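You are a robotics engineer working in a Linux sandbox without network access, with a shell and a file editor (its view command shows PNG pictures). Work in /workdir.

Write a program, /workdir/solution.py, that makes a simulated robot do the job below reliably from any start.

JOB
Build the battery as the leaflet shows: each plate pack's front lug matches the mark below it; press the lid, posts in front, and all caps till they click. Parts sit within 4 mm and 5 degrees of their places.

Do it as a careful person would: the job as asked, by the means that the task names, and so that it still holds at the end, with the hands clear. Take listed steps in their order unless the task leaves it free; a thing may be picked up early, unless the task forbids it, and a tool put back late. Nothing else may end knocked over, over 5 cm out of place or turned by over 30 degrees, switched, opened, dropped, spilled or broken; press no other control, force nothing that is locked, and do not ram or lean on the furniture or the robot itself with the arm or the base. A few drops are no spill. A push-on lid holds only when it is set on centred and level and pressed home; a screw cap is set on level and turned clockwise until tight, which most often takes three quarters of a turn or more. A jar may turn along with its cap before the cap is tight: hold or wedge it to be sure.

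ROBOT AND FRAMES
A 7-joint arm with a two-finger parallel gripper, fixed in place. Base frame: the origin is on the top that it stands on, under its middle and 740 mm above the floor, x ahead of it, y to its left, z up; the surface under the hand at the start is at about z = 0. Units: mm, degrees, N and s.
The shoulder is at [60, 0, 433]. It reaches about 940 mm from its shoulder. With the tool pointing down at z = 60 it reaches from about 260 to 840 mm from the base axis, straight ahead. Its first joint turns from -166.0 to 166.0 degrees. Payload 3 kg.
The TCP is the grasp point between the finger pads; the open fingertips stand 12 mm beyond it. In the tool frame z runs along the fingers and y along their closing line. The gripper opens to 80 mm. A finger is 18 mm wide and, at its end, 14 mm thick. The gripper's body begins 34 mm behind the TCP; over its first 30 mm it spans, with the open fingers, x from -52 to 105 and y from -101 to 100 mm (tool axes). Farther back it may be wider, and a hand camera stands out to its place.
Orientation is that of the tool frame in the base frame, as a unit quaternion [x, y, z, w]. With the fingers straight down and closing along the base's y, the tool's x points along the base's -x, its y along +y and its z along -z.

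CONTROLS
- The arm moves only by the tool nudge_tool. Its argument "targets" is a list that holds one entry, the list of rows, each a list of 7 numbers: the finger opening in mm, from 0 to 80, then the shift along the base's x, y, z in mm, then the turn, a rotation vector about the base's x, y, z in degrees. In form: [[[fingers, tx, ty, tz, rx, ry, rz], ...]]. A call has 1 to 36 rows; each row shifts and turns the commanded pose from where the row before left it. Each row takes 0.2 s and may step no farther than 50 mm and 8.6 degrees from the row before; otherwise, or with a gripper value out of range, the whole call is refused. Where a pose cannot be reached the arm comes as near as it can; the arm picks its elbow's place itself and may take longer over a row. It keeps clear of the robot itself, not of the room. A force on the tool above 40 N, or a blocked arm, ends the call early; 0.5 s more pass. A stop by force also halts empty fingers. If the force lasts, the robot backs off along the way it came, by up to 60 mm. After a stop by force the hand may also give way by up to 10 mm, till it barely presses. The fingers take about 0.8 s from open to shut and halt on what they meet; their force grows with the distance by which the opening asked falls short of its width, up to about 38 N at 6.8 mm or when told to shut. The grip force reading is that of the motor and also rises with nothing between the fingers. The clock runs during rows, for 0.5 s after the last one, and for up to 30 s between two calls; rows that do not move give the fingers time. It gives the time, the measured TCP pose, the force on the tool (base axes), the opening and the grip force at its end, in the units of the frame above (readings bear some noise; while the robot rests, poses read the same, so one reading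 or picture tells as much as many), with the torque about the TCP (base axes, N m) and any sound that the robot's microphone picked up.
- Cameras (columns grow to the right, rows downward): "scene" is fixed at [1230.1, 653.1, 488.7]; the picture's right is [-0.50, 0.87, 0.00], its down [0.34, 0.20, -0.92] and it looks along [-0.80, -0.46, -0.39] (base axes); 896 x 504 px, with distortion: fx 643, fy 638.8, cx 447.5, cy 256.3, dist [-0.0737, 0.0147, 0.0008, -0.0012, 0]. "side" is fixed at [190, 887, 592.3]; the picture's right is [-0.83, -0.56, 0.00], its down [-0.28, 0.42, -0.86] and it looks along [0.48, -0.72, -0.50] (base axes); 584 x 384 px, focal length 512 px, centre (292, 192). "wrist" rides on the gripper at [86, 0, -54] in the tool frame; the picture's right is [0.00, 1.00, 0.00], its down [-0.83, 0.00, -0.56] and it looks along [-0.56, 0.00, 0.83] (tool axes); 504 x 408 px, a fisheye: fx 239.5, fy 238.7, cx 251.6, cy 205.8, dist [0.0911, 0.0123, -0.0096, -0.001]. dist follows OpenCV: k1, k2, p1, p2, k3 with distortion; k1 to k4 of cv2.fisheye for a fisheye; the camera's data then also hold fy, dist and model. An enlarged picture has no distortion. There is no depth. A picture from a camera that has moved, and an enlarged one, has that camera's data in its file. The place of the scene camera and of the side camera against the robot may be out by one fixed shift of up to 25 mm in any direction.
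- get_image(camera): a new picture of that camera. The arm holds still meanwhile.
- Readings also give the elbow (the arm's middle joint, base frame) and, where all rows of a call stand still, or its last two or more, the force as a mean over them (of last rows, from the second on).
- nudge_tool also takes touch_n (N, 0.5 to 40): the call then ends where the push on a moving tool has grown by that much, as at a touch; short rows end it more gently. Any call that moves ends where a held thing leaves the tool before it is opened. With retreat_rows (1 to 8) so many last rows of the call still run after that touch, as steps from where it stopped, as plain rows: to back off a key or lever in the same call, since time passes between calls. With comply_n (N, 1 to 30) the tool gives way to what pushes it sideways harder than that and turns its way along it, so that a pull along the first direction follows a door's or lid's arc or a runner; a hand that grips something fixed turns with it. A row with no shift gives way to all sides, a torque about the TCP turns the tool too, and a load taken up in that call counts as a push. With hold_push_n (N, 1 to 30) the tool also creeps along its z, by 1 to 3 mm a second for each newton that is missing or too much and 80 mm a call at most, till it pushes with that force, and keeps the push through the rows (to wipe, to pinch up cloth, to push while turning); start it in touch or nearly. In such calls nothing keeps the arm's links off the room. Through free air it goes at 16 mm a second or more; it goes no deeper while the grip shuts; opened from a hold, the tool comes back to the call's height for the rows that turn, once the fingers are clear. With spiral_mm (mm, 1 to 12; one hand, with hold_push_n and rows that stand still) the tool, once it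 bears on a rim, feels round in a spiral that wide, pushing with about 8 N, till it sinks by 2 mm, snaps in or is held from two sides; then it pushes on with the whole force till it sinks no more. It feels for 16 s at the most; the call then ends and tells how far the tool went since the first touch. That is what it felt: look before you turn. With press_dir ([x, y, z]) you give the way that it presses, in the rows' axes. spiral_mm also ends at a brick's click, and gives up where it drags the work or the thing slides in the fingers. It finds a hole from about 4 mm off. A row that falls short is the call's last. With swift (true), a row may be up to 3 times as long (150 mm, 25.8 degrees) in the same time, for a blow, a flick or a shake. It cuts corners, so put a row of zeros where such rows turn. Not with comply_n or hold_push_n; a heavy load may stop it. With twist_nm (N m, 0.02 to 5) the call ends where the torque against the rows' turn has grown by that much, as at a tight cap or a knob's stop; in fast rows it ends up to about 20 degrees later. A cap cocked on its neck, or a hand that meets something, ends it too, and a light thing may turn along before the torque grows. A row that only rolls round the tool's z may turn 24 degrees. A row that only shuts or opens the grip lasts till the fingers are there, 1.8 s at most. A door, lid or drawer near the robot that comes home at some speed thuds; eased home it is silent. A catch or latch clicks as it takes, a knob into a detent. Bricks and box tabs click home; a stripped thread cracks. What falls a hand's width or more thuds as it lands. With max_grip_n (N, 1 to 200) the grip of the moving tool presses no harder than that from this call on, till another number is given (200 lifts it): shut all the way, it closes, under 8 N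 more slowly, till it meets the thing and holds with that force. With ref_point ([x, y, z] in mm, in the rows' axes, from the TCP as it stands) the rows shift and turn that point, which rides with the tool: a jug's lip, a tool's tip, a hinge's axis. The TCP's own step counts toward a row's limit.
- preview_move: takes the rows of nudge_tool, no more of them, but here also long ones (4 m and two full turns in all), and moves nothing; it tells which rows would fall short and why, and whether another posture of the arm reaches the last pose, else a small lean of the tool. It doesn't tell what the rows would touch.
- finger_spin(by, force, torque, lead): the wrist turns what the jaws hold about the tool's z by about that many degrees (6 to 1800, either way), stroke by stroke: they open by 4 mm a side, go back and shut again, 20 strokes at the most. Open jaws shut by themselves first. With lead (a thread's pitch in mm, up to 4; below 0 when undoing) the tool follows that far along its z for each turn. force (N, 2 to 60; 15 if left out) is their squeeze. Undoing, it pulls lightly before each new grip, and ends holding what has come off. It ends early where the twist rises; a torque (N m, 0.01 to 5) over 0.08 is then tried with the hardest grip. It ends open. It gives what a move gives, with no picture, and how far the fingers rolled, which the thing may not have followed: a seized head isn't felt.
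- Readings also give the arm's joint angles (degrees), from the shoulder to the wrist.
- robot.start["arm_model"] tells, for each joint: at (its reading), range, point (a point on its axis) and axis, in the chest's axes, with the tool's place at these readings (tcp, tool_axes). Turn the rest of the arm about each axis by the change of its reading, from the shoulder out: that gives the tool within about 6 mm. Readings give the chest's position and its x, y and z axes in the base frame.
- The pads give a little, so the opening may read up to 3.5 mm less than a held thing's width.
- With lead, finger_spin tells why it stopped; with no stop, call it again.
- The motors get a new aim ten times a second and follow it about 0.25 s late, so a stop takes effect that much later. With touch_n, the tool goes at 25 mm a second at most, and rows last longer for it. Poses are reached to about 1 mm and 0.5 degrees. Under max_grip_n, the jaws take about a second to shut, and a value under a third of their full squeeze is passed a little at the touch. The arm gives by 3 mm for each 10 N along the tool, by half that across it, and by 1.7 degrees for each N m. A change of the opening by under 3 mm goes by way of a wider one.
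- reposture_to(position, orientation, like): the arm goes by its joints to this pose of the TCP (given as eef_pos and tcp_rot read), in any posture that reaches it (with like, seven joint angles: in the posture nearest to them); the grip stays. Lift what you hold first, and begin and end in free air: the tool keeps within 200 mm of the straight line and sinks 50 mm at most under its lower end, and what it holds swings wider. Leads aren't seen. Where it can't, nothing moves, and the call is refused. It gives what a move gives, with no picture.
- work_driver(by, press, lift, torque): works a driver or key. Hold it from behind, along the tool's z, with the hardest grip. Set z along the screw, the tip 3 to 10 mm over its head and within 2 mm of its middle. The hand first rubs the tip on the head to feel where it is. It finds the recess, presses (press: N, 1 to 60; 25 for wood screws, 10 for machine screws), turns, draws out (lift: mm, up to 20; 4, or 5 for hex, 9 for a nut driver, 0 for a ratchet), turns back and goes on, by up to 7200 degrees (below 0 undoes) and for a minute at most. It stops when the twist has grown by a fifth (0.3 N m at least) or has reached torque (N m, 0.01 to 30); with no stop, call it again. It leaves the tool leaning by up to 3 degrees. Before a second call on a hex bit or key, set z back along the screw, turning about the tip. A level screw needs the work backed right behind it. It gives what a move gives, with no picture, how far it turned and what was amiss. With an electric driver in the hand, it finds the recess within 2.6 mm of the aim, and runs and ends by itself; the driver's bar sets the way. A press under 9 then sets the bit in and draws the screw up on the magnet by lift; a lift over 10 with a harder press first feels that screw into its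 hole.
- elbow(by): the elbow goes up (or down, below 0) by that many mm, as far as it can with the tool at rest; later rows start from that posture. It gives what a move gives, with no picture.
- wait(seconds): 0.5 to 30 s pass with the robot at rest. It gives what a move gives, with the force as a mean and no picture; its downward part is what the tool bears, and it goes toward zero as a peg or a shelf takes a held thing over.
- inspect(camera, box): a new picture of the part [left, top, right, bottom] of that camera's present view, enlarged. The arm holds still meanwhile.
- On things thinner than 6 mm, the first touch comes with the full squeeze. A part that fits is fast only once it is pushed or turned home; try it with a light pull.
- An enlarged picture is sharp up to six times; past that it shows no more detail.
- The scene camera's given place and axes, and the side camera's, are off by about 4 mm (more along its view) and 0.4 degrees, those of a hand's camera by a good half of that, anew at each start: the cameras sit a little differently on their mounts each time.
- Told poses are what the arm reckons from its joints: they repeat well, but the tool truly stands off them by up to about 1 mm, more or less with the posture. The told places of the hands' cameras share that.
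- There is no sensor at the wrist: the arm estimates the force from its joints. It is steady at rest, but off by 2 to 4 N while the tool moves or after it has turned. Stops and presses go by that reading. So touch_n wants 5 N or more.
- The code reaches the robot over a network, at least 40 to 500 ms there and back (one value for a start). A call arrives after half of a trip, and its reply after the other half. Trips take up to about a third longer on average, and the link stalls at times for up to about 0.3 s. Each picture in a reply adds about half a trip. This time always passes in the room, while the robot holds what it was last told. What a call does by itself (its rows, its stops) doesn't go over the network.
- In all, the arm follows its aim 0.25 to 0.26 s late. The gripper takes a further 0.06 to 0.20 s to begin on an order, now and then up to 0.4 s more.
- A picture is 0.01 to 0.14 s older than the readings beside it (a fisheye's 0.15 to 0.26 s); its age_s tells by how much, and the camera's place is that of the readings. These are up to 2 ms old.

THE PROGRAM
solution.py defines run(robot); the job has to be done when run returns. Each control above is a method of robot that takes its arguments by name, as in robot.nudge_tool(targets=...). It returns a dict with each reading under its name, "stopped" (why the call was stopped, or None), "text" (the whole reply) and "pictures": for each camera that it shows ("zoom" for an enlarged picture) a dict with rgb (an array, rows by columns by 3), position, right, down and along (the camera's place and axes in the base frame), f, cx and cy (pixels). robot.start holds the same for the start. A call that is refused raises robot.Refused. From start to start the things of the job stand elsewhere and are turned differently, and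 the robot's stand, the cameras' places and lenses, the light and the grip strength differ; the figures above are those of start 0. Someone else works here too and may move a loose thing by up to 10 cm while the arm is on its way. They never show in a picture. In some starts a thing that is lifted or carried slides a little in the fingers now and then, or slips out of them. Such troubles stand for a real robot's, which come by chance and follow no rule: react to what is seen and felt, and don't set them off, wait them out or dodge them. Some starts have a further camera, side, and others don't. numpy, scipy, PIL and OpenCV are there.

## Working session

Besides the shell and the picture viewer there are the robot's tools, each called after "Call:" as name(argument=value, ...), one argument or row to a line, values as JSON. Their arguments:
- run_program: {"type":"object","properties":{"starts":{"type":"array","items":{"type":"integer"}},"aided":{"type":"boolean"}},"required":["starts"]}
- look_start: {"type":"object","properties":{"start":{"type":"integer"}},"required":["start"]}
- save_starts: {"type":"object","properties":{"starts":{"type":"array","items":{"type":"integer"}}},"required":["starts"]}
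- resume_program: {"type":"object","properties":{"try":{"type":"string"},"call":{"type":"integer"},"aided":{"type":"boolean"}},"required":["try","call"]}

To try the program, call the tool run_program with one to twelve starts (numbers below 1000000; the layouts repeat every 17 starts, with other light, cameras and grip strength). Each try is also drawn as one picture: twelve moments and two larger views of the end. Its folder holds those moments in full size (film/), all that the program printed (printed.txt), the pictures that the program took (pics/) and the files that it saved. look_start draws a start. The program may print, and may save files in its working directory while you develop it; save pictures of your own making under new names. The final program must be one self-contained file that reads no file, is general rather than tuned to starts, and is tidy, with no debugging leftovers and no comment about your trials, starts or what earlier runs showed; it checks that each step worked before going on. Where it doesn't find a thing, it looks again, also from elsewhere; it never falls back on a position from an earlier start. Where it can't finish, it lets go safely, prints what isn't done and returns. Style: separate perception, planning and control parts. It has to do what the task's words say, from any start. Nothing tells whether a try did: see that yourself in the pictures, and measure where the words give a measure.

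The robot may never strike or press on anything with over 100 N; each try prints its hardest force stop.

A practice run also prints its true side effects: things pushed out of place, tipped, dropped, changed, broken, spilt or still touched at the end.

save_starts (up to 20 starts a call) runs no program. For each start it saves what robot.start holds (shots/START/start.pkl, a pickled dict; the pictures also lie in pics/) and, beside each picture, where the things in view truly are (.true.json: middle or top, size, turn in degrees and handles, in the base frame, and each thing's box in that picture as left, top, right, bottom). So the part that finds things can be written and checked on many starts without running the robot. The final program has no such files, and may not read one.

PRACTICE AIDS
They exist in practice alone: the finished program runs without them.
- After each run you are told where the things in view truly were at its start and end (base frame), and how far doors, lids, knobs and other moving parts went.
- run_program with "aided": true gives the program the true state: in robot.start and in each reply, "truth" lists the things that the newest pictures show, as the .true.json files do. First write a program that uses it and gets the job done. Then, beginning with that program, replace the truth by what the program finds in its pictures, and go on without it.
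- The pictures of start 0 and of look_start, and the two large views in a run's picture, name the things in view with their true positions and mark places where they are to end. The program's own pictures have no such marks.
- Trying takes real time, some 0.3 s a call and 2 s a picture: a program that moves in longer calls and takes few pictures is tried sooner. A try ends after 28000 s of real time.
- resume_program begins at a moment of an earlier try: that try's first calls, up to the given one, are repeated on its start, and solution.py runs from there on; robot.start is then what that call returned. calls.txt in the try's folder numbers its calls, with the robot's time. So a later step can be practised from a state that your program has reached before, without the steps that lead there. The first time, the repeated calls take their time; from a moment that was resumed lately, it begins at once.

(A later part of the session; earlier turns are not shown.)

View /workdir/pics/v1.png

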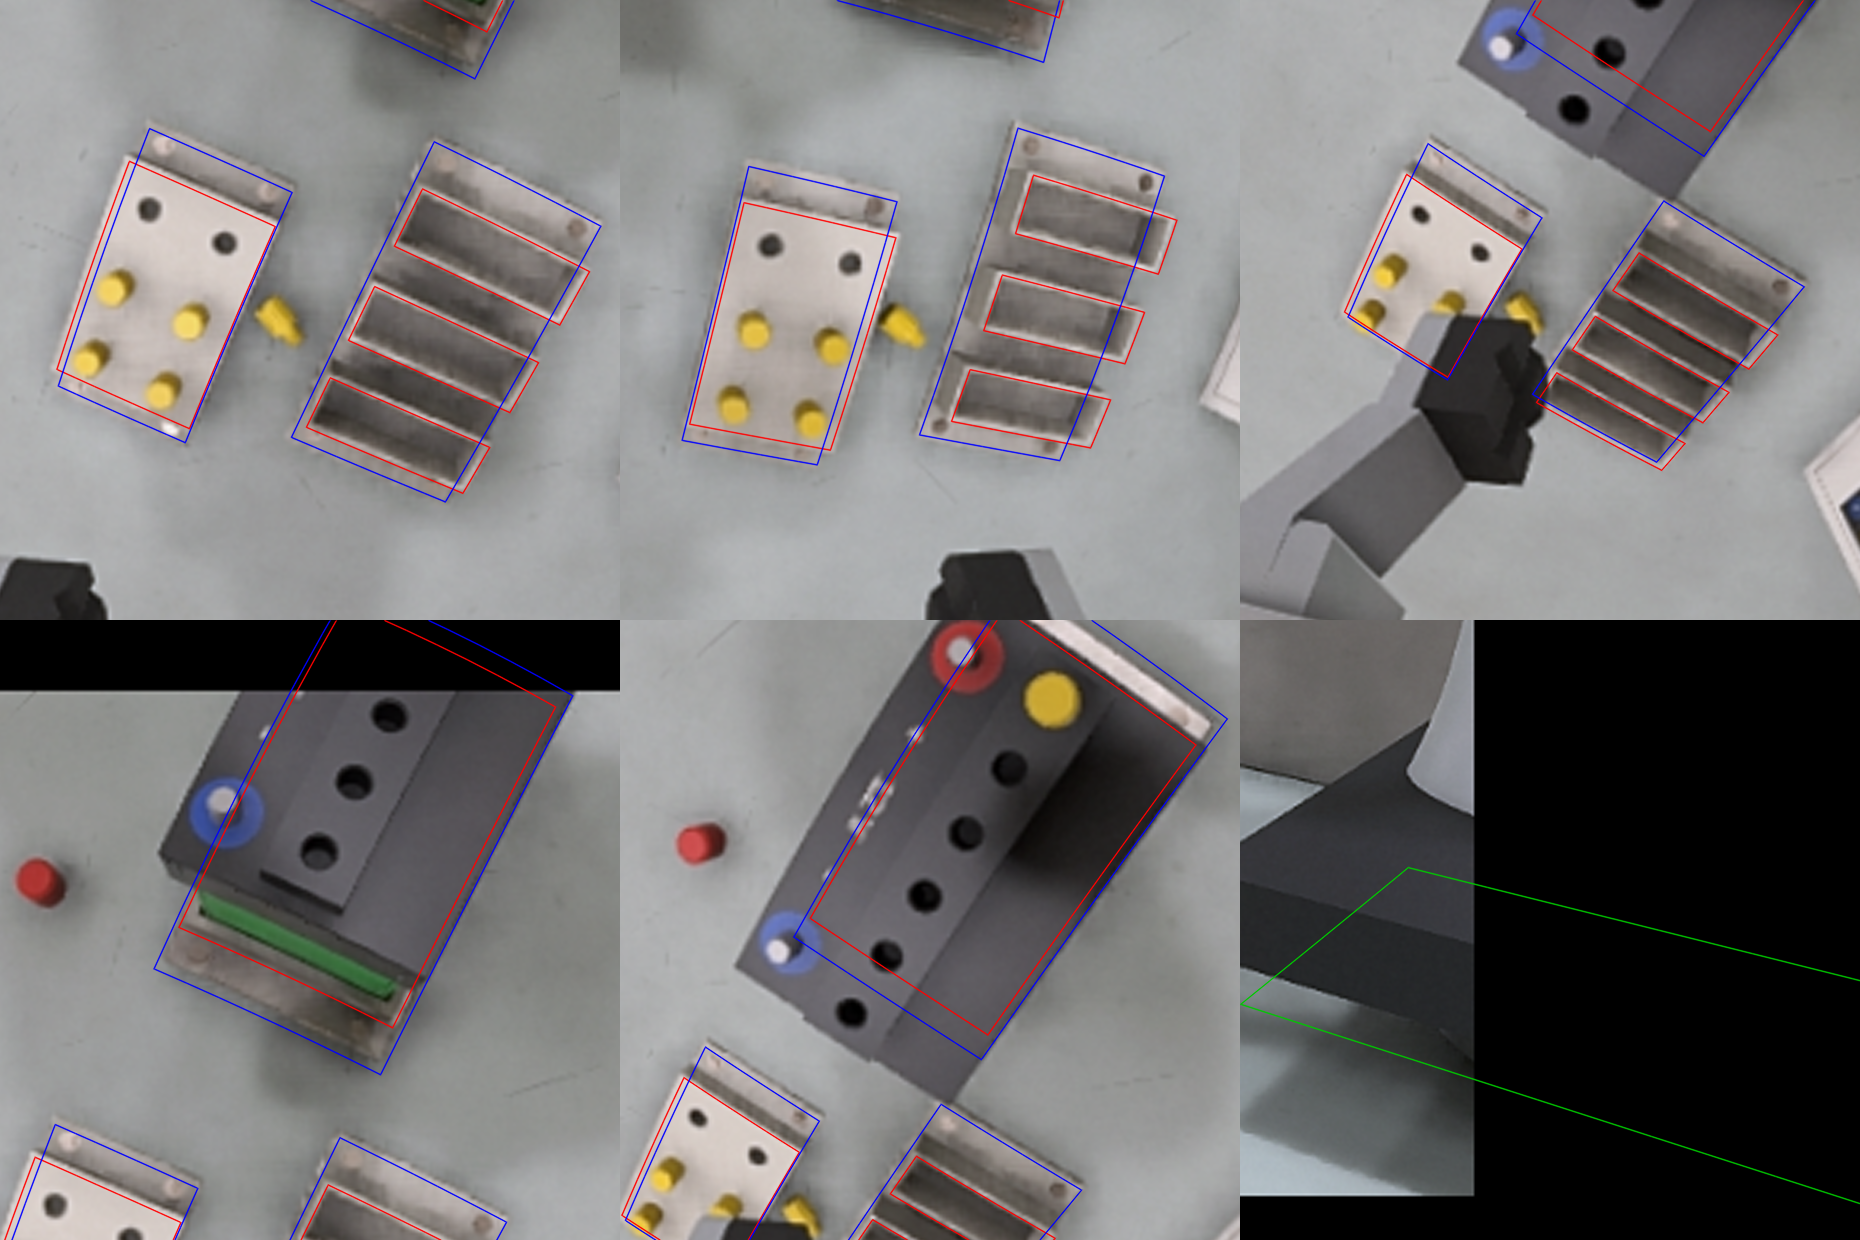

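```bash
cd /workdir && wc -l src/*.py dev/*.py && cat mk.sh sum.sh && cat src/a_base.py
```

```text
   230 src/a_base.py
   381 src/b_see.py
   129 src/c_plan.py
    89 src/d_ctl.py
   197 src/e_job.py
    24 src/x1.py
    74 src/z_dbg.py
     5 dev/ed.py
    78 dev/geo.py
    39 dev/geo2.py
    18 dev/geo3.py
    12 dev/geo4.py
    24 dev/lay.py
    40 dev/lg.py
    13 dev/mont.py
  1026 dev/sol.py
     8 dev/t1.py
     8 dev/t2.py
     5 dev/t3.py
    16 dev/t4.py
    23 dev/t5.py
    40 dev/x.py
  2479 total
#!/bin/bash
cd /workdir/src; cat a_base.py b_see.py c_plan.py d_ctl.py e_job.py > ../dev/sol.py
if [ "$1" = final ]; then cp ../dev/sol.py ../solution.py; else cat ../dev/sol.py z_dbg.py $1 > ../solution.py; fi
python3 -m py_compile ../solution.py
#!/bin/bash
for d in $(ls -dv /workdir/runs/$1_start${2:-*}); do f=$d/printed.txt; echo "== $(basename $d) $(grep -c '^DONE' $f) done; $(grep -c aimerr $f) aimerr"; grep -E 'setback|Not done|CRASH|Error|limit|blocked|calibrate|reach|thud|left the' $f | sed -E 's/ q\[[^]]*\] e\[[^]]*\]//; s/ nudge//' | cut -c1-${W:-170}; done
"""Builds the battery: six plate packs, the lid, six vent caps and the plus post cap.

Units are mm, degrees and N.  A pose is a 4 x 4 matrix in the base frame unless said otherwise.
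The file runs from geometry and part models through perception, planning and control to the job.
"""
from dataclasses import dataclass, field
from itertools import combinations, product

import cv2
import numpy as np
from scipy.ndimage import gaussian_filter1d
from scipy.optimize import minimize
from scipy.spatial.transform import Rotation


class Setback(Exception):
    """A step did not work; it may work after another look."""


# =============================================================================================
# Geometry
# =============================================================================================

UP = np.array([0.0, 0.0, 1.0])


def make_pose(rotation, position):
    pose = np.eye(4)
    pose[:3, :3], pose[:3, 3] = rotation, position
    return pose


def shift(x=0.0, y=0.0, z=0.0):
    return make_pose(np.eye(3), (x, y, z))


def turn(x=0.0, y=0.0, z=0.0):
    return make_pose(cv2.Rodrigues(np.radians([x, y, z], dtype=float))[0], 0.0)


def inverse(pose):
    return make_pose(pose[:3, :3].T, -pose[:3, :3].T @ pose[:3, 3])


def transform(pose, points):
    return np.asarray(points, float) @ pose[:3, :3].T + pose[:3, 3]


def displaced(pose, frame, step):
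    """The pose shifted by step[:3] and turned by step[3:6], along and about the axes of frame."""
    return frame @ shift(*step[:3]) @ turn(*step[3:6]) @ inverse(frame) @ pose


def difference(start, goal):
    """Shift and rotation vector, in base axes, that lead from one pose to the other."""
    rotation = Rotation.from_matrix(goal[:3, :3] @ start[:3, :3].T)
    return np.r_[goal[:3, 3] - start[:3, 3], rotation.as_rotvec(degrees=True)]


def advanced(pose, step):
    """The pose after a shift and a turn about its own origin, both in base axes."""
    return displaced(pose, shift(*pose[:3, 3]), step)


def length(vectors):
    return np.linalg.norm(vectors, axis=-1)


def unit(vectors):
    return vectors / np.maximum(length(vectors), 1e-9)[..., None]


def bearing(vector):
    return np.degrees(np.arctan2(vector[1], vector[0]))


def tilt(pose):
    return np.degrees(np.arccos(np.clip(pose[2, 2], -1, 1)))


def tool_turn(yaw, lean=0.0):
    """Fingers down with the hand camera looking toward yaw; lean tips the fingers that way."""
    return turn(z=yaw) @ turn(y=180.0 - lean)


def rectangle(half_x, half_y, z):
    return np.array([(half_x, half_y, z), (-half_x, half_y, z), (-half_x, -half_y, z), (half_x, -half_y, z)])


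def rings(*radii_and_heights):
    angles = np.linspace(0, 2 * np.pi, 32, endpoint=False)
    return np.vstack([np.c_[r * np.cos(angles), r * np.sin(angles), np.full(32, z)] for r, z in radii_and_heights])


@dataclass(eq=False)
class Box:
    low: tuple
    high: tuple
    pose: np.ndarray = field(default_factory=lambda: np.eye(4))

    def at(self, pose):
        return Box(self.low, self.high, pose @ self.pose)

    def grown(self, margin):
        return Box(np.subtract(self.low, margin), np.add(self.high, margin), self.pose)

    def points(self, spacing=np.inf):
        """A lattice through the box; its corners if no spacing is given."""
        axes = [np.linspace(a, b, 2 + int((b - a) / spacing)) for a, b in zip(self.low, self.high)]
        return transform(self.pose, np.stack(np.meshgrid(*axes), -1).reshape(-1, 3))

    def distance(self, points):
        local = transform(inverse(self.pose), points)
        beyond = np.maximum(self.low - local, local - self.high)
        return length(np.maximum(beyond, 0)) + np.minimum(beyond.max(-1), 0)

    def hides(self, eye, points):
        eye, points = transform(inverse(self.pose), eye), transform(inverse(self.pose), points)
        crossings = (np.array([self.low, self.high])[:, None] - eye) / (points - eye + 1e-9)
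        enters, leaves = crossings.min(0).max(1), crossings.max(0).min(1)
        return (enters < leaves) & (enters < 1) & (leaves > 0)


# =============================================================================================
# Models of the parts and the hand
# =============================================================================================

@dataclass(eq=False)
class Shape:
    """What can be seen of a thing, in its own frame."""
    outlines: list                              # (corners of a convex body, its colour)
    lines: list = field(default_factory=list)   # (start, end, "ridge" or "step")
    solids: list = field(default_factory=list)  # boxes that hide the features behind them


@dataclass(eq=False)
class Kind:
    """A sort of loose part.  Its origin is the middle of its foot, z is up and -y the front."""
    name: str
    shape: Shape
    bounds: Box
    grip_height: float    # of the TCP over the foot
    grip_width: float
    opening: float        # of the fingers while they come and go
    draw: float           # the lift that frees it from its holder
    entry: float          # how far it goes into its seat
    peek: tuple           # where it is held, back from and over the seat's mouth, to see both
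    is_round: bool = False
    clicks: bool = True


# The case's origin is the middle of its rim; the marks are on its -y wall.
RIM_HEIGHT = 96.0
CELL_PITCH = 24.5
CELLS = (np.arange(6) - 2.5) * CELL_PITCH
CASE_BODY = Box((-75.2, -43.5, -76), (75.2, 43.5, 0))
CASE_JIG = Box((-105, -58, -RIM_HEIGHT), (105, 58, -74))
CASE_SHAPE = Shape(
    outlines=[(np.vstack([rectangle(74.7, 43.0, 0), rectangle(75.2, 43.5, -0.5), rectangle(75.2, 43.5, -80)]), "green"),
              (rectangle(72.75, 41.0, -0.4), "dark")],
    lines=[((x, -38, -0.4), (x, 38, -0.4), "green ridge") for x in CELLS[1:] - CELL_PITCH / 2],
    solids=[CASE_JIG])
MARK_DEPTH = 13.0
PACK_DEPTH = 84.0
LID_DEPTH = 6.0

LUG_OFFSET = 18.2
LUG_HEIGHT = 91.0
LUG = np.vstack([rectangle(x, y, z) for z in (81.0, 99.7) for x, y in ((7.5, 3.2), (6.0, 4.7))]
                + [rectangle(6.0, 3.2, 101.2)])
PACK = Kind(
    "plate pack",
    Shape(outlines=[(LUG - (0, LUG_OFFSET, 0), "red"), (LUG + (0, LUG_OFFSET, 0), "blue")],
          lines=[((x, y, 6), (x, y, 70), "ridge") for x in (-10, 10) for y in (-24, -12, 0, 12, 24)]
          + [((x, -34, 2), (x, 34, 2), "step") for x in (-10, 10)],
          solids=[Box((-9, -37, 3), (9, 37, 76))]),
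    Box((-10, -39, 0), (10, 39, 101)),
    grip_height=98, grip_width=46, opening=58, draw=32, entry=PACK_DEPTH, peek=(0, 32), clicks=False)

PLUS_POST = np.array([-58.3, -33.2, 28.6])
MINUS_POST = PLUS_POST * (-1, 1, 1)
VENT_FOOT = 33.0
LID = Kind(
    "lid",
    Shape(outlines=[(Box((-79.2, -47.6, 0), (79.2, 47.6, 28.2)).points(), "dark"),
                    (rings((11.7, 0)) + PLUS_POST, "red"), (rings((11.7, 0)) + MINUS_POST, "blue")]
          + [(rings((4.8, 42.2))[::2] + (x, 0, 0), "dark") for x in CELLS],
          solids=[Box((-73, -14, 28), (73, 14, 41))]
          + [Box(post - (5, 5, 0), post + (5, 5, 13)) for post in (PLUS_POST, MINUS_POST)]),
    Box((-79.2, -47.6, 0), (79.2, 47.6, 43)),
    grip_height=43, grip_width=28, opening=48, draw=25, entry=LID_DEPTH, peek=(45, 32))

VENT_CAP = Kind(
    "vent cap",
    Shape(outlines=[(rings((7.45, 10), (7.45, 24.7), (6.3, 26)), "yellow"),
                    (rings((3.0, 0), (4.4, 1.4), (4.4, 10)), "yellow")]),
    Box((-7.5, -7.5, 0), (7.5, 7.5, 26)),
    grip_height=25.5, grip_width=14, opening=28, draw=28, entry=10, peek=(0, 26), is_round=True)

POST_CAP = Kind(
    "plus post cap",
    Shape(outlines=[(rings((9.45, 0), (9.45, 18.3), (7.7, 20)), "red")]),
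    Box((-9.5, -9.5, 0), (9.5, 9.5, 20)),
    grip_height=19, grip_width=18, opening=32, draw=28, entry=12, peek=(0, 28), is_round=True)

HAND_BOXES = [Box((-24, -102, -55), (24, 102, -34)), Box((-32, -102, -110), (32, 102, -55)),
              Box((-52, -25, -105), (0, 25, -55)), Box((0, -18, -100), (110, 18, -45)),
              Box((-52, -90, -160), (52, 90, -105)), Box((-55, -55, -260), (55, 55, -160))]


def finger_boxes(gap):
    pad = Box((-9, gap / 2, -9), (9, gap / 2 + 14, 12))
    root = Box((-10.5, gap / 2 + 7, -34), (10.5, gap / 2 + 25, -9))
    return [box.at(turn(z=side)) for box in (pad, root) for side in (0, 180)]


@dataclass(eq=False)
class Part:
    kind: Kind
    pose: np.ndarray

    @property
    def box(self):
        return self.kind.bounds.at(self.pose)

    @property
    def middle(self):
        return self.box.points().mean(0)
```

```bash
cd /workdir && cat src/b_see.py
```

```text
# =============================================================================================
# Perception
# =============================================================================================

TINT_LEVELS = {"red": 0.19, "blue": 0.10, "yellow": 0.14, "green": 0.13}


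def tint(rgb, colour):
    """How strongly pixels show a colour, largely regardless of how brightly they are lit."""
    r, g, b = np.moveaxis(rgb, -1, 0)
    total = r + g + b + 25
    if colour == "dark":
        return -np.log(total) / 3
    if colour == "yellow":
        return (np.minimum(r, g) - b) / total
    own, *others = {"red": (r, g, b), "green": (g, r, b), "blue": (b, r, g)}[colour]
    return (own - np.maximum(*others)) / total


class View:
    """A picture with the model of the camera that took it."""

    def __init__(self, picture, mount=np.eye(4), gains=None, screens=()):
        image = np.asarray(picture["rgb"], np.float32)
        self.image = image * (neutral_gains(image) if gains is None else gains)
        self.size = np.array(image.shape[1::-1])
        axes = np.column_stack([picture["right"], picture["down"], picture["along"]])
        self.pose = make_pose(Rotation.from_matrix(axes).as_matrix(), picture["position"]) @ mount
        self.focal = np.array([picture["f"], picture.get("fy", picture["f"])])
        self.centre = np.array([picture["cx"], picture["cy"]])
        self.lens = picture.get("model")
        self.distortion = np.array(picture.get("dist", ()), float)
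        self.screens = list(screens)

    @property
    def eye(self):
        return self.pose[:3, 3]

    def project(self, points):
        local = transform(inverse(self.pose), points)
        flat = local[:, :2] / np.maximum(local[:, 2:], 1.0)
        if self.lens == "fisheye":
            flat = cv2.fisheye.distortPoints(flat[None], np.eye(3), self.distortion)[0]
        elif self.distortion.size:
            flat = cv2.projectPoints(local, np.zeros(3), np.zeros(3), np.eye(3), self.distortion)[0][:, 0]
        return flat * self.focal + self.centre

    def rays(self, pixels):
        flat = ((np.asarray(pixels, float) - self.centre) / self.focal)[None]
        if self.lens == "fisheye":
            flat = cv2.fisheye.undistortPoints(flat, np.eye(3), self.distortion)
        elif self.distortion.size:
            flat = cv2.undistortPoints(flat, np.eye(3), self.distortion)
        return unit(np.c_[flat.reshape(-1, 2), np.ones(len(pixels))]) @ self.pose[:3, :3].T

    def shows(self, pixels):
        return ((pixels > 1) & (pixels < self.size - 2)).all(-1)

    def colours(self, pixels):
        """Colours at a rows x columns x 2 array of pixel places."""
        return cv2.remap(self.image, pixels.astype(np.float32), None, cv2.INTER_LINEAR,
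                         borderMode=cv2.BORDER_REPLICATE)

    def mask(self, colour):
        return (tint(cv2.GaussianBlur(self.image, (0, 0), 0.7), colour) > TINT_LEVELS[colour]).astype(np.uint8)

    def patches(self, colour, least_area):
        """Convex hulls of the connected regions of one colour."""
        contours = cv2.findContours(self.mask(colour), cv2.RETR_EXTERNAL, cv2.CHAIN_APPROX_SIMPLE)[0]
        hulls = [cv2.convexHull(contour)[:, 0].astype(np.float32) for contour in contours]
        return [hull for hull in hulls if cv2.contourArea(hull) >= least_area]

    def silhouette(self, points):
        return cv2.convexHull(self.project(points).astype(np.float32))[:, 0]


def neutral_gains(image):
    """Channel gains that take the colour cast out of a picture."""
    pixels = image[::4, ::4].reshape(-1, 3).astype(np.float32)
    plain = pixels[(pixels.min(1) > 0.55 * pixels.max(1)) & (pixels.max(1) > 40) & (pixels.max(1) < 250)]
    if len(plain) < 100:
        return np.ones(3, np.float32)
    return 1 / np.median(plain / plain.mean(1, keepdims=True), axis=0)


def centroid(hull):
    moments = cv2.moments(hull)
    return np.array([moments["m10"], moments["m01"]]) / moments["m00"]


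def overlap(first, second):
    common = cv2.intersectConvexConvex(first, second)[0]
    return common / max(cv2.contourArea(first) + cv2.contourArea(second) - common, 1.0)


# ---- Fitting a shape to the edges in pictures ------------------------------------------------

def edge_probes(view, shape, pose):
    """Points on the shape's visible edges: (points in its frame, outward picture normals, sort)."""
    hulls, edges = [], []
    for corners, colour in shape.outlines:
        pixels = view.project(transform(pose, corners)).astype(np.float32)
        order = cv2.convexHull(pixels, returnPoints=False)[:, 0]
        edges.append((corners[order], corners[np.roll(order, -1)], colour))
        hulls.append((pixels[order], colour))
    edges += [(np.array([start], float), np.array([end], float), sort) for start, end, sort in shape.lines]
    screens = view.screens + [solid.at(pose) for solid in shape.solids]
    for starts, ends, sort in edges:
        spans = view.project(transform(pose, ends)) - view.project(transform(pose, starts))
        counts = np.clip(length(spans) / 8, 1, 24).astype(int)
        owner = np.repeat(np.arange(len(counts)), counts)
        along = np.concatenate([(np.arange(count) + 0.5) / count for count in counts])[:, None]
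        points = starts[owner] * (1 - along) + ends[owner] * along
        placed = transform(pose, points)
        pixels = view.project(placed)
        visible = view.shows(pixels)
        for screen in screens:
            visible &= ~screen.hides(view.eye, placed)
        for hull, colour in hulls:
            if colour == sort != "dark":
                visible &= [cv2.pointPolygonTest(hull, pixel, True) < 1 for pixel in pixels.tolist()]
        if visible.any():
            yield points[visible], (unit(spans)[owner, ::-1] * (1, -1))[visible], sort


def find_edges(view, pixels, normals, sort, reach):
    """Searches along each normal; gives the distance to the edge and whether there is one."""
    steps = np.arange(-reach - 2, reach + 2.1, 0.5)
    track = pixels[:, None] + normals[:, None] * steps[:, None]
    sideways = (normals[:, ::-1] * (1, -1))[:, None]
    widths = (-3, -1.5, 0, 1.5, 3) if sort.endswith(("ridge", "step")) else (-1, 0, 1)
    colours = np.mean([view.colours(track + width * sideways) for width in widths], axis=0)
    if sort.endswith("ridge"):
        strength = gaussian_filter1d(tint(colours, "dark"), 2.6, axis=1, order=2) / 0.0008
        if sort == "green ridge":
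            strength *= tint(colours, "green") > TINT_LEVELS["green"] / 2
    elif sort == "step":
        strength = length(gaussian_filter1d(np.log(colours + 30), 2, axis=1, order=1)) / 0.02
    else:
        strength = -gaussian_filter1d(tint(colours, sort), 2, axis=1, order=1) / 0.008
    strength = strength * (1 - 0.5 * (steps / steps[-1]) ** 2)
    best = strength[:, 4:-4].argmax(1) + 4
    rows = np.arange(len(best))
    if sort.endswith("ridge"):
        sharp = -gaussian_filter1d(colours.sum(2), 2.6, axis=1, order=2)
    else:
        contrast = colours[rows, best + 3] - colours[rows, best - 3]
        if sort in TINT_LEVELS:
            contrast -= 0.8 * contrast.mean(1, keepdims=True)
        sharp = (gaussian_filter1d(colours, 1.6, axis=1, order=1) * contrast[:, None]).sum(2)
    peak = np.where(abs(np.arange(len(steps)) - best[:, None]) <= 3, sharp, -np.inf).argmax(1)
    before, at, after = (sharp[rows, peak + side] for side in (-1, 0, 1))
    fraction = np.clip(0.5 * (before - after) / np.minimum(before - 2 * at + after, -1e-6), -0.5, 0.5)
    return steps[peak] + 0.5 * fraction, strength[rows, best] > 1


def fit_edges(views, shape, place, spread, reaches=(24, 12, 6, 3), start=None):
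    """Finds the numbers x for which place(x, view) lays the shape on its edges in all views.

    spread tells how far each number is expected to be from zero.  Gives x and the share of the
    visible edges that were found in their places.
    """
    spread = np.asarray(spread, float)
    x = np.zeros(len(spread)) if start is None else np.array(start, float)
    free = np.flatnonzero(spread)
    for reach in reaches:
        matches, expected = [], 0
        for view in views:
            found = []
            for points, normals, sort in edge_probes(view, shape, place(x, view)):
                pixels = view.project(transform(place(x, view), points))
                distances, seen = find_edges(view, pixels, normals, sort, reach)
                found.append(np.c_[points, normals, pixels + normals * distances[:, None]][seen])
                expected += len(points)
            if sum(map(len, found)):
                matches.append((view, *np.split(np.vstack(found), [3, 5], axis=1)))
        if sum(len(match[1]) for match in matches) < 8:
            return x, 0.0

        def misses(x):
            return np.concatenate([((view.project(transform(place(x, view), points)) - edges) * normals).sum(1)
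                                   for view, points, normals, edges in matches])

        for _ in range(4):
            miss = misses(x)
            slopes = np.column_stack([(misses(x + 0.01 * np.eye(len(x))[i]) - miss) / 0.01 for i in free])
            weights = 80 * len(matches) / len(miss) / (1 + (miss / max(0.7, reach / 5)) ** 2)
            stiffness = slopes.T @ (slopes * weights[:, None]) + np.diag(spread[free] ** -2)
            x[free] -= np.linalg.solve(stiffness, slopes.T @ (weights * miss) + x[free] / spread[free] ** 2)
    pixels_per_mm = np.concatenate([view.focal[0] / length(transform(place(x, view), points) - view.eye)
                                    for view, points, _, _ in matches])
    return x, np.sum(abs(misses(x)) < np.maximum(1.5, 0.6 * pixels_per_mm)) / expected


def refine(views, shape, pose, frame, spread, **options):
    """Fits a pose that may give along and about the axes of frame; gives it with its support."""
    step, support = fit_edges(views, shape, lambda x, view: displaced(pose, frame, x), spread, **options)
    return displaced(pose, frame, step), support


# ---- The case --------------------------------------------------------------------------------

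def spot_case(view):
    """Rough poses of the green things shaped like the case, as (likeness, pose)."""
    corners = CASE_BODY.points(50)

    def pose_of(x):
        return shift(x[0], x[1], RIM_HEIGHT) @ turn(z=x[2])

    found = []
    for hull in view.patches("green", 250):
        def unlikeness(x):
            return 1 - overlap(view.silhouette(transform(pose_of(x), corners)), hull)

        ray = view.rays([centroid(hull)])[0]
        middle = view.eye + ray * (0.65 * RIM_HEIGHT - view.eye[2]) / min(ray[2], -1e-3)
        if length(middle) < 1000:
            guess = min(((*middle[:2], yaw) for yaw in range(0, 180, 10)), key=unlikeness)
            best = minimize(unlikeness, guess, method="Nelder-Mead",
                            options={"initial_simplex": guess + 10 * np.eye(4, 3, -1), "xatol": 0.2, "fatol": 1e-3})
            found.append((1 - best.fun, pose_of(best.x)))
    return [(likeness, pose) for likeness, pose in found if likeness > 0.45]


def calibrate(views, case):
    """Fits the case and the hand camera's seat on its mount together: (case, mount, support)."""
    def place(x, view):
        mount = displaced(np.eye(4), np.eye(4), x[6:])
        return view.pose @ inverse(mount) @ inverse(view.pose) @ displaced(case, case, x[:6])

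    x, support = fit_edges(views, CASE_SHAPE, place, (8, 8, 0, 0, 0, 4, 2.5, 2.5, 2.5, 0.3, 0.3, 0.3),
                           reaches=(24, 16, 8, 4, 2))
    return displaced(case, case, x[:6]), displaced(np.eye(4), np.eye(4), x[6:]), support


def read_marks(views, case):
    """The colour of the mark under each cell on the case's -y wall, or None if they are not there."""
    patch = np.array([(x, CASE_BODY.low[1], z - MARK_DEPTH) for x, z in product(np.linspace(-5, 5, 7), repeat=2)])
    for view in views:
        if transform(inverse(case), view.eye)[1] < 2 * CASE_BODY.low[1]:
            colours = view.colours(np.array([view.project(transform(case, patch + (x, 0, 0))) for x in CELLS]))
            red, blue = ((tint(colours, colour) > TINT_LEVELS[colour] / 2).mean(1) for colour in ("red", "blue"))
            if abs(red - blue).min() > 0.25:
                return ["red" if more else "blue" for more in red > blue]
    return None


# ---- Loose parts -----------------------------------------------------------------------------

def locate_spots(views, colour):
    """Triangulates the small patches of one colour; gives (position, diameter) for each."""
    owners, eyes, rays, widths = [], [], [], []
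    for index, view in enumerate(views):
        for hull in view.patches(colour, 5):
            ray, right, below = view.rays(centroid(hull) + np.eye(3, 2, -1))
            area = (cv2.contourArea(hull) + cv2.arcLength(hull, True) / 2) * length(np.cross(right - ray, below - ray))
            owners.append(index)
            eyes.append(view.eye)
            rays.append(ray)
            widths.append(2 * np.sqrt(area / np.pi))
    owners, eyes, rays, widths = map(np.array, (owners, eyes, rays, widths))

    def meeting(members):
        across = np.eye(3) - rays[members, :, None] * rays[members, None, :]
        return np.linalg.lstsq(across.sum(0), np.einsum("nij,nj->i", across, eyes[members]), rcond=None)[0]

    candidates = []
    for pair in map(list, combinations(range(len(owners)), 2)):
        point = meeting(pair)
        misses, diameters = length(np.cross(point - eyes, rays)), length(point - eyes) * widths
        agree = (misses < 3.0) & (diameters > 8) & (diameters < 34)
        if owners[pair[0]] != owners[pair[1]] and agree[pair].all() and -6 < point[2] < 165:
            candidates.append((misses[agree].mean() / 2 - len(set(owners[agree])), np.flatnonzero(agree)))
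    spots, used = [], set()
    for _, members in sorted(candidates, key=lambda candidate: candidate[0]):
        members = [member for member in members if member not in used]
        if len(set(owners[members])) >= 2:
            used.update(members)
            point = meeting(members)
            spots.append((point, np.median(length(point - eyes[members]) * widths[members])))
    return spots


def spot_parts(views, case):
    """Rough poses of all parts that the views show, told apart by their coloured patches."""
    def spots(colour):
        marks = Box((-80, -49, -40), (80, -38, 0)).at(case)
        return [(point, size) for point, size in locate_spots(views, colour)
                if marks.distance(point) > 0 and work_area(case).distance(point) < 0]

    def pairs(distance):
        fits = sorted((abs(length(red - blue) - distance), i, j)
                      for (i, (red, _)), (j, (blue, _)) in product(reds.items(), blues.items()))
        for error, i, j in fits:
            if error < 6 and i in reds and j in blues:
                yield reds.pop(i)[0], blues.pop(j)[0]

    reds, blues = dict(enumerate(spots("red"))), dict(enumerate(spots("blue")))
    parts = []
    for red, blue in pairs(2 * LUG_OFFSET):
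        parts.append(Part(PACK, frame_along(red, blue) @ turn(z=-90) @ shift(z=-LUG_HEIGHT)))
    for red, blue in pairs(length(PLUS_POST - MINUS_POST)):
        parts.append(Part(LID, frame_along(red, blue) @ shift(0, -PLUS_POST[1], -PLUS_POST[2])))
    parts += [Part(POST_CAP, shift(*point - 10 * UP)) for point, size in reds.values() if size > 16]
    parts += [Part(VENT_CAP, shift(*point - 18 * UP)) for point, size in spots("yellow") if size > 12]
    return parts


def frame_along(start, end):
    """The frame midway between two points, with x from one to the other and y level."""
    x = unit(end - start)
    y = unit(np.cross(UP, x))
    return make_pose(np.column_stack([x, y, np.cross(x, y)]), (start + end) / 2)


def work_area(case):
    """The bench beside and in front of the case; the leaflet with its pictures stands behind it."""
    return Box((-600, -500, -110), (600, 165, 80)).at(case)


def fit_resting(views, part):
    """The exact pose of a part that stands near part.pose, and its support."""
    kind = part.kind
    upright = shift(*part.middle) @ turn(z=bearing(part.pose[:, 0])) @ shift(z=-kind.bounds.high[2] / 2)
    shape = Shape(kind.shape.outlines[:1]) if kind.is_round else Shape(kind.shape.outlines, [], kind.shape.solids)
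    return refine(views, shape, upright, upright, (6, 6, 3, 0, 0, 0 if kind.is_round else 6), reaches=(40, 20, 10, 5, 3))


def fit_held(view, kind, tool, held):
    """The pose in the tool frame of a part that may have slid between the pads, and its support."""
    spread = (1.5, 0.5, 2, 0.3, 3, 0) if kind.is_round else (3, 0.5, 3, 0.4, 8, 0.4)
    best = held, 0.0
    for pivot, slide in sorted(product((0, -7, 7, -15, 15, -24, 24), (0, 3, 6, -3)), key=length):
        guess = tool @ shift(z=slide) @ turn(y=pivot) @ held
        pose, support = refine([view], kind.shape, guess, tool, spread, reaches=(12, 6, 3) if kind.is_round else (32, 16, 8, 3))
        if support > best[1] + 0.05:
            best = inverse(tool) @ pose, support
        if best[1] > 0.85:
            break
    return best


def fit_fixture(view, shape, pose):
    """The small level shift that lays a thing of known pose on its edges in this picture."""
    fitted, support = refine([view], shape, pose, pose, (1, 1, 0, 0, 0, 0.3), reaches=(8, 4, 2))
    return fitted @ inverse(pose) if support > 0.4 else np.eye(4), support


class Eyes:
    """Takes the pictures, and keeps what is known about the hand camera."""

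    def __init__(self, robot, arm):
        self.robot, self.arm = robot, arm
        self.wide_view = View(robot.start["pictures"]["wrist"])
        self.camera_in_tool = inverse(arm.pose) @ self.wide_view.pose
        self.mount = np.eye(4)
        self.gains = None

    def _hand_view(self, picture):
        fingers = [box.grown(1.0).at(self.arm.pose) for box in finger_boxes(self.arm.gap)]
        return View(picture, self.mount, self.gains, fingers)

    def fixed(self):
        return [View(self.robot.get_image(camera=name)["pictures"][name])
                for name in self.robot.start["pictures"] if name in ("scene", "side")]

    def wide(self):
        picture = self.robot.get_image(camera="wrist")["pictures"]["wrist"]
        self.gains = neutral_gains(picture["rgb"])
        return self._hand_view(picture)

    def close(self, points):
        """An enlarged hand camera picture that takes in the given points."""
        self.wide_view.pose = self.arm.pose @ self.camera_in_tool @ self.mount
        pixels = self.wide_view.project(points)
        low = np.clip(pixels.min(0), 0, self.wide_view.size - 60)
        high = np.clip(pixels.max(0), low + 60, self.wide_view.size)
        box = [int(round(value)) for value in (*low, *high)]
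        return self._hand_view(self.robot.inspect(camera="wrist", box=box)["pictures"]["zoom"])
```

```bash
cd /workdir && cat src/c_plan.py src/d_ctl.py
```

```text
# =============================================================================================
# Planning
# =============================================================================================

SURVEY_HEIGHT = 300.0
TRAVEL_HEIGHT = 195.0     # of the TCP: an empty hand or a cap clears the finished battery
INNER_RADIUS = 335.0      # nearer to the shoulder, a raised hand folds the elbow to its stop
HAND_POINTS = np.vstack([box.points(14) for box in HAND_BOXES])


@dataclass(eq=False)
class Transfer:
    """How a part is taken and put down."""
    grasp: np.ndarray     # the tool in the part's frame
    seat: np.ndarray      # where the part is to end


class Planner:
    """Chooses grasps and routes that suit the arm and keep the hand off everything else."""

    def __init__(self, start):
        model = start["arm_model"]
        chest = make_pose(np.transpose(start["chest axes"]), start["chest position"])
        points = transform(chest, model["point"])
        self.shoulder, elbow, wrist = points[1], points[3], points[5]
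        self.upper_arm, self.forearm = length(elbow - self.shoulder), length(wrist - elbow)
        hand, axis = transform(chest, model["tcp"]) - wrist, chest[:3, :3] @ model["axis"][6]
        self.hand_length, self.hand_offset = hand @ axis, length(np.cross(hand, axis))

    def outward(self, point):
        return (point[:3] - self.shoulder) * (1, 1, 0)

    def clamp(self, point, height, outer=np.inf):
        """The nearest point at that height in the ring where the hand moves freely."""
        radial = self.outward(point)
        return self.shoulder * (1, 1, 0) + unit(radial) * np.clip(length(radial), INNER_RADIUS, outer) + height * UP

    def roll(self, tool):
        """How far the hand is turned from facing outward, counted the way the wrist can turn."""
        return (bearing(tool[:, 1]) - 90 - bearing(self.outward(tool[:, 3])) + 135) % 360 - 135

    def strain(self, tool):
        """Zero for a pose well within the arm's joint ranges; it grows toward and past their ends."""
        axis, radial = tool[:3, 2], unit(self.outward(tool[:, 3]))
        sideways = np.cross(UP, radial)
        wrist = tool[:3, 3] - self.hand_length * axis - self.hand_offset * unit(np.cross(axis, sideways))
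        arm = wrist - self.shoulder
        span, full = length(arm), self.upper_arm + self.forearm
        if span > full - 6:
            return np.inf
        bend = np.arccos(np.clip((span ** 2 + self.forearm ** 2 - self.upper_arm ** 2) / (2 * span * self.forearm), -1, 1))
        wrist_bend = np.degrees(np.arctan2(axis[2], axis @ radial) % -(2 * np.pi) - np.arctan2(arm[2], arm @ radial) + bend)
        return (max(0, span - (full - 20)) + max(0, 222 - span) / 2 + max(0, wrist_bend - 18)
                + max(0, abs(self.roll(tool) - 45) - 140) / 2)

    def station(self, target, yaw, height, setback):
        """A tool pose from which the hand camera, setback behind the target, looks at it along yaw."""
        return shift(*self.clamp(transform(shift(*target) @ turn(z=yaw), (86 - setback, 0, 0)), height, 740)) @ tool_turn(yaw)

    def survey_stations(self, case, swerve=0.0):
        """Poses for overlapping wide pictures of the bench around the case."""
        places = ((-230, 70), (-230, -110), (0, -130), (230, -110), (230, 70), (0, 60))
        points = [self.clamp(transform(case, (x + swerve, y - swerve, 0)), SURVEY_HEIGHT, 690) for x, y in places]
        return [shift(*point) @ tool_turn(bearing(self.outward(point)), -15) for point in points]

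    def overhead(self, tool, height):
        return make_pose(tool[:3, :3], self.clamp(tool[:3, 3], max(height, tool[2, 3])))

    def route(self, start, goal, height=TRAVEL_HEIGHT):
        """Waypoints up to a height, across and round the base, and down to the goal."""
        ends = [self.overhead(tool, height) for tool in (start, goal)]
        yaws = [bearing(self.outward(tool[:, 3])) + self.roll(tool) for tool in ends]
        first, last = (make_pose(turn(z=-yaw)[:3, :3] @ tool[:3, :3], tool[:3, 3]) for yaw, tool in zip(yaws, ends))
        step = difference(first, last)
        count = int(max(length(step[:3]) / 36, np.hypot(yaws[1] - yaws[0], length(step[3:])) / 7.5)) + 1
        waypoints = []
        for share in np.linspace(0, 1, count + 1):
            tool = advanced(first, share * step)
            rotation = turn(z=np.interp(share, (0, 1), yaws))[:3, :3] @ tool[:3, :3]
            waypoints.append(make_pose(rotation, self.clamp(tool[:3, 3], tool[2, 3])))
        return waypoints + [goal]

    def cost(self, tool, kind, obstacles):
        """How poor a pose is for taking or leaving a part; infinite if it cannot be used."""
        strain = max(self.strain(tool), self.strain(shift(z=kind.draw) @ tool))
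        if not np.isfinite(strain):
            return np.inf
        hand = clearance(tool, HAND_POINTS, obstacles)
        fingers = clearance(tool, np.vstack([box.points(5) for box in finger_boxes(kind.opening)]), obstacles)
        if hand < 4 or fingers < 0.4:
            return np.inf
        return strain + 2 * max(0, 12 - hand) + 4 * max(0, 2.5 - fingers) + abs(self.roll(tool)) / 40

    def transfers(self, part, seat, obstacles):
        """The ways to bring a part to its seat, best first."""
        kind, ranked = part.kind, []
        for lean in (0, -7, 7, -14, 14, -20, 20, -26, 26):
            grip = leaning_grip(kind.grip_height, lean)
            if kind.is_round:
                along = bearing(seat[:, 0]) - bearing(part.pose[:, 0])
                takes = [(self.cost(part.pose @ turn(z=along + yaw) @ grip, kind, obstacles), along + yaw) for yaw in range(0, 360, 30)]
                leaves = [(self.cost(seat @ turn(z=yaw) @ grip, kind, obstacles), yaw) for yaw in range(0, 360, 90)]
                ways = [(take + leave, yaw, end - yaw) for (take, yaw), (leave, end) in product(takes, sorted(leaves)[:1])]
            else:
                ways = [(sum(self.cost(pose @ turn(z=yaw) @ grip, kind, obstacles) for pose in (part.pose, seat)), yaw, 0)
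                        for yaw in (0, 180)]
            ranked += [(cost + abs(lean) * 0.8, Transfer(turn(z=yaw) @ grip, seat @ turn(z=spin)))
                       for cost, yaw, spin in ways if np.isfinite(cost)]
        return [transfer for _, transfer in sorted(ranked, key=lambda entry: entry[0])]


def leaning_grip(height, lean):
    """The tool over a part, leaning about the middle of the pads without dipping the fingertips."""
    return shift(z=height - 6 + abs(lean) / 8) @ tool_turn(0, lean) @ shift(z=-6)


def clearance(tool, points, obstacles):
    """The least distance of points of the hand from the bench and the obstacles as it comes down."""
    placed = transform(tool, points)
    swept = np.vstack([placed + rise * UP for rise in (0, 30, 60)])
    swept = swept[swept[:, 2] < 280]
    return min([placed[:, 2].min()] + [box.distance(swept).min() for box in obstacles if len(swept)])


def leaflet_zone(case):
    """The space behind the work area in which the leaflet leans back."""
    return Box((-500, 0, 0), (500, 400, 300)).at(case @ shift(0, 168, -RIM_HEIGHT) @ turn(x=-25))


# =============================================================================================
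# Control
# =============================================================================================

class Arm:
    """Moves the tool and keeps the newest readings."""

    def __init__(self, robot):
        self.robot = robot
        self.clicks = 0
        self._read(robot.start)
        self.aim = self.pose          # the commanded pose
        self.opening = 80             # the commanded opening

    def _read(self, reply):
        self.pose = make_pose(Rotation.from_quat(reply["tcp_rot"]).as_matrix(), reply["eef_pos"])
        self.force = np.array(reply.get("mean force", reply["ft_force"]), float)
        self.gap = reply["finger_gap"]
        self.clicks += any(sound in str(reply.get("heard", "")) for sound in ("snap", "click"))

    def _rows(self, waypoints, stride, twist=8.0):
        """Rows through the waypoints, in whole tenths as the robot takes them."""
        rows, last = [], self.aim
        for waypoint in waypoints:
            step = difference(last, waypoint)
            for left in range(int(np.ceil(max(length(step[:3]) / stride, length(step[3:]) / twist))), 0, -1):
                rows.append((difference(last, waypoint) / left).round(1))
                last = advanced(last, rows[-1])
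        return rows

    def _targets(self, rows):
        return [[[float(self.opening), *map(float, row)] for row in rows]]

    def _send(self, rows, **guards):
        """Runs rows; tells whether they ran to their end."""
        for first in range(0, len(rows), 36):
            batch = rows[first:first + 36]
            reply = self.robot.nudge_tool(targets=self._targets(batch), **guards)
            self._read(reply)
            if reply["stopped"]:
                if "row's line" in reply["stopped"]:
                    way = unit(batch[-1][:3])
                    self.aim = shift(*way * (way @ difference(self.aim, self.pose)[:3])) @ self.aim
                if "row's line" not in reply["stopped"] or length(difference(self.aim, self.pose)) > 5:
                    self.aim = self.pose
                return False
            for row in batch:
                self.aim = advanced(self.aim, row)
        return True

    def can_follow(self, waypoints):
        rows = self._rows(waypoints, 400, 90)
        return len(rows) <= 36 and "short" not in self.robot.preview_move(targets=self._targets(rows))["text"]

    def follow(self, waypoints, stride=42):
        """Goes through free air."""
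        if not self._send(self._rows(waypoints, stride) + [np.zeros(6)]):
            raise Setback("the arm was stopped on its way")
        if length(difference(self.pose, self.aim)) > 6:
            self.aim = self.pose
            raise Setback("the arm fell short")

    def approach(self, goal, point=(0, 0, 0), tolerance=0.6):
        """Comes down to a pose, trimming the aim until a point of the tool is over its place."""
        trim = np.zeros(3)
        for attempt in range(4):
            aim = shift(*trim) @ goal
            self.follow([shift(z=8) @ aim, shift(z=3) @ aim, aim], stride=15)
            miss = (transform(goal, point) - transform(self.pose, point)) * (1, 1, 0)
            if length(miss) < tolerance + 0.1 * attempt:
                break
            trim += 0.7 * miss

    def feel(self, way, force=8.0, stride=3.0):
        """Moves slowly by a vector; tells whether it touched something before the end."""
        return not self._send(self._rows([shift(*way) @ self.aim], stride), touch_n=force)

    def push(self, depth):
        """Lowers the aim, whatever is in the way, and waits for a steady force."""
        return self._send([np.r_[-depth * UP, 0, 0, 0].round(1)] + [np.zeros(6)] * 2)

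    def grip(self, opening):
        self.opening = opening
        self._send([np.zeros(6)])

    def holds(self, kind):
        return self.opening == 0 and abs(self.gap - kind.grip_width) < 3
```

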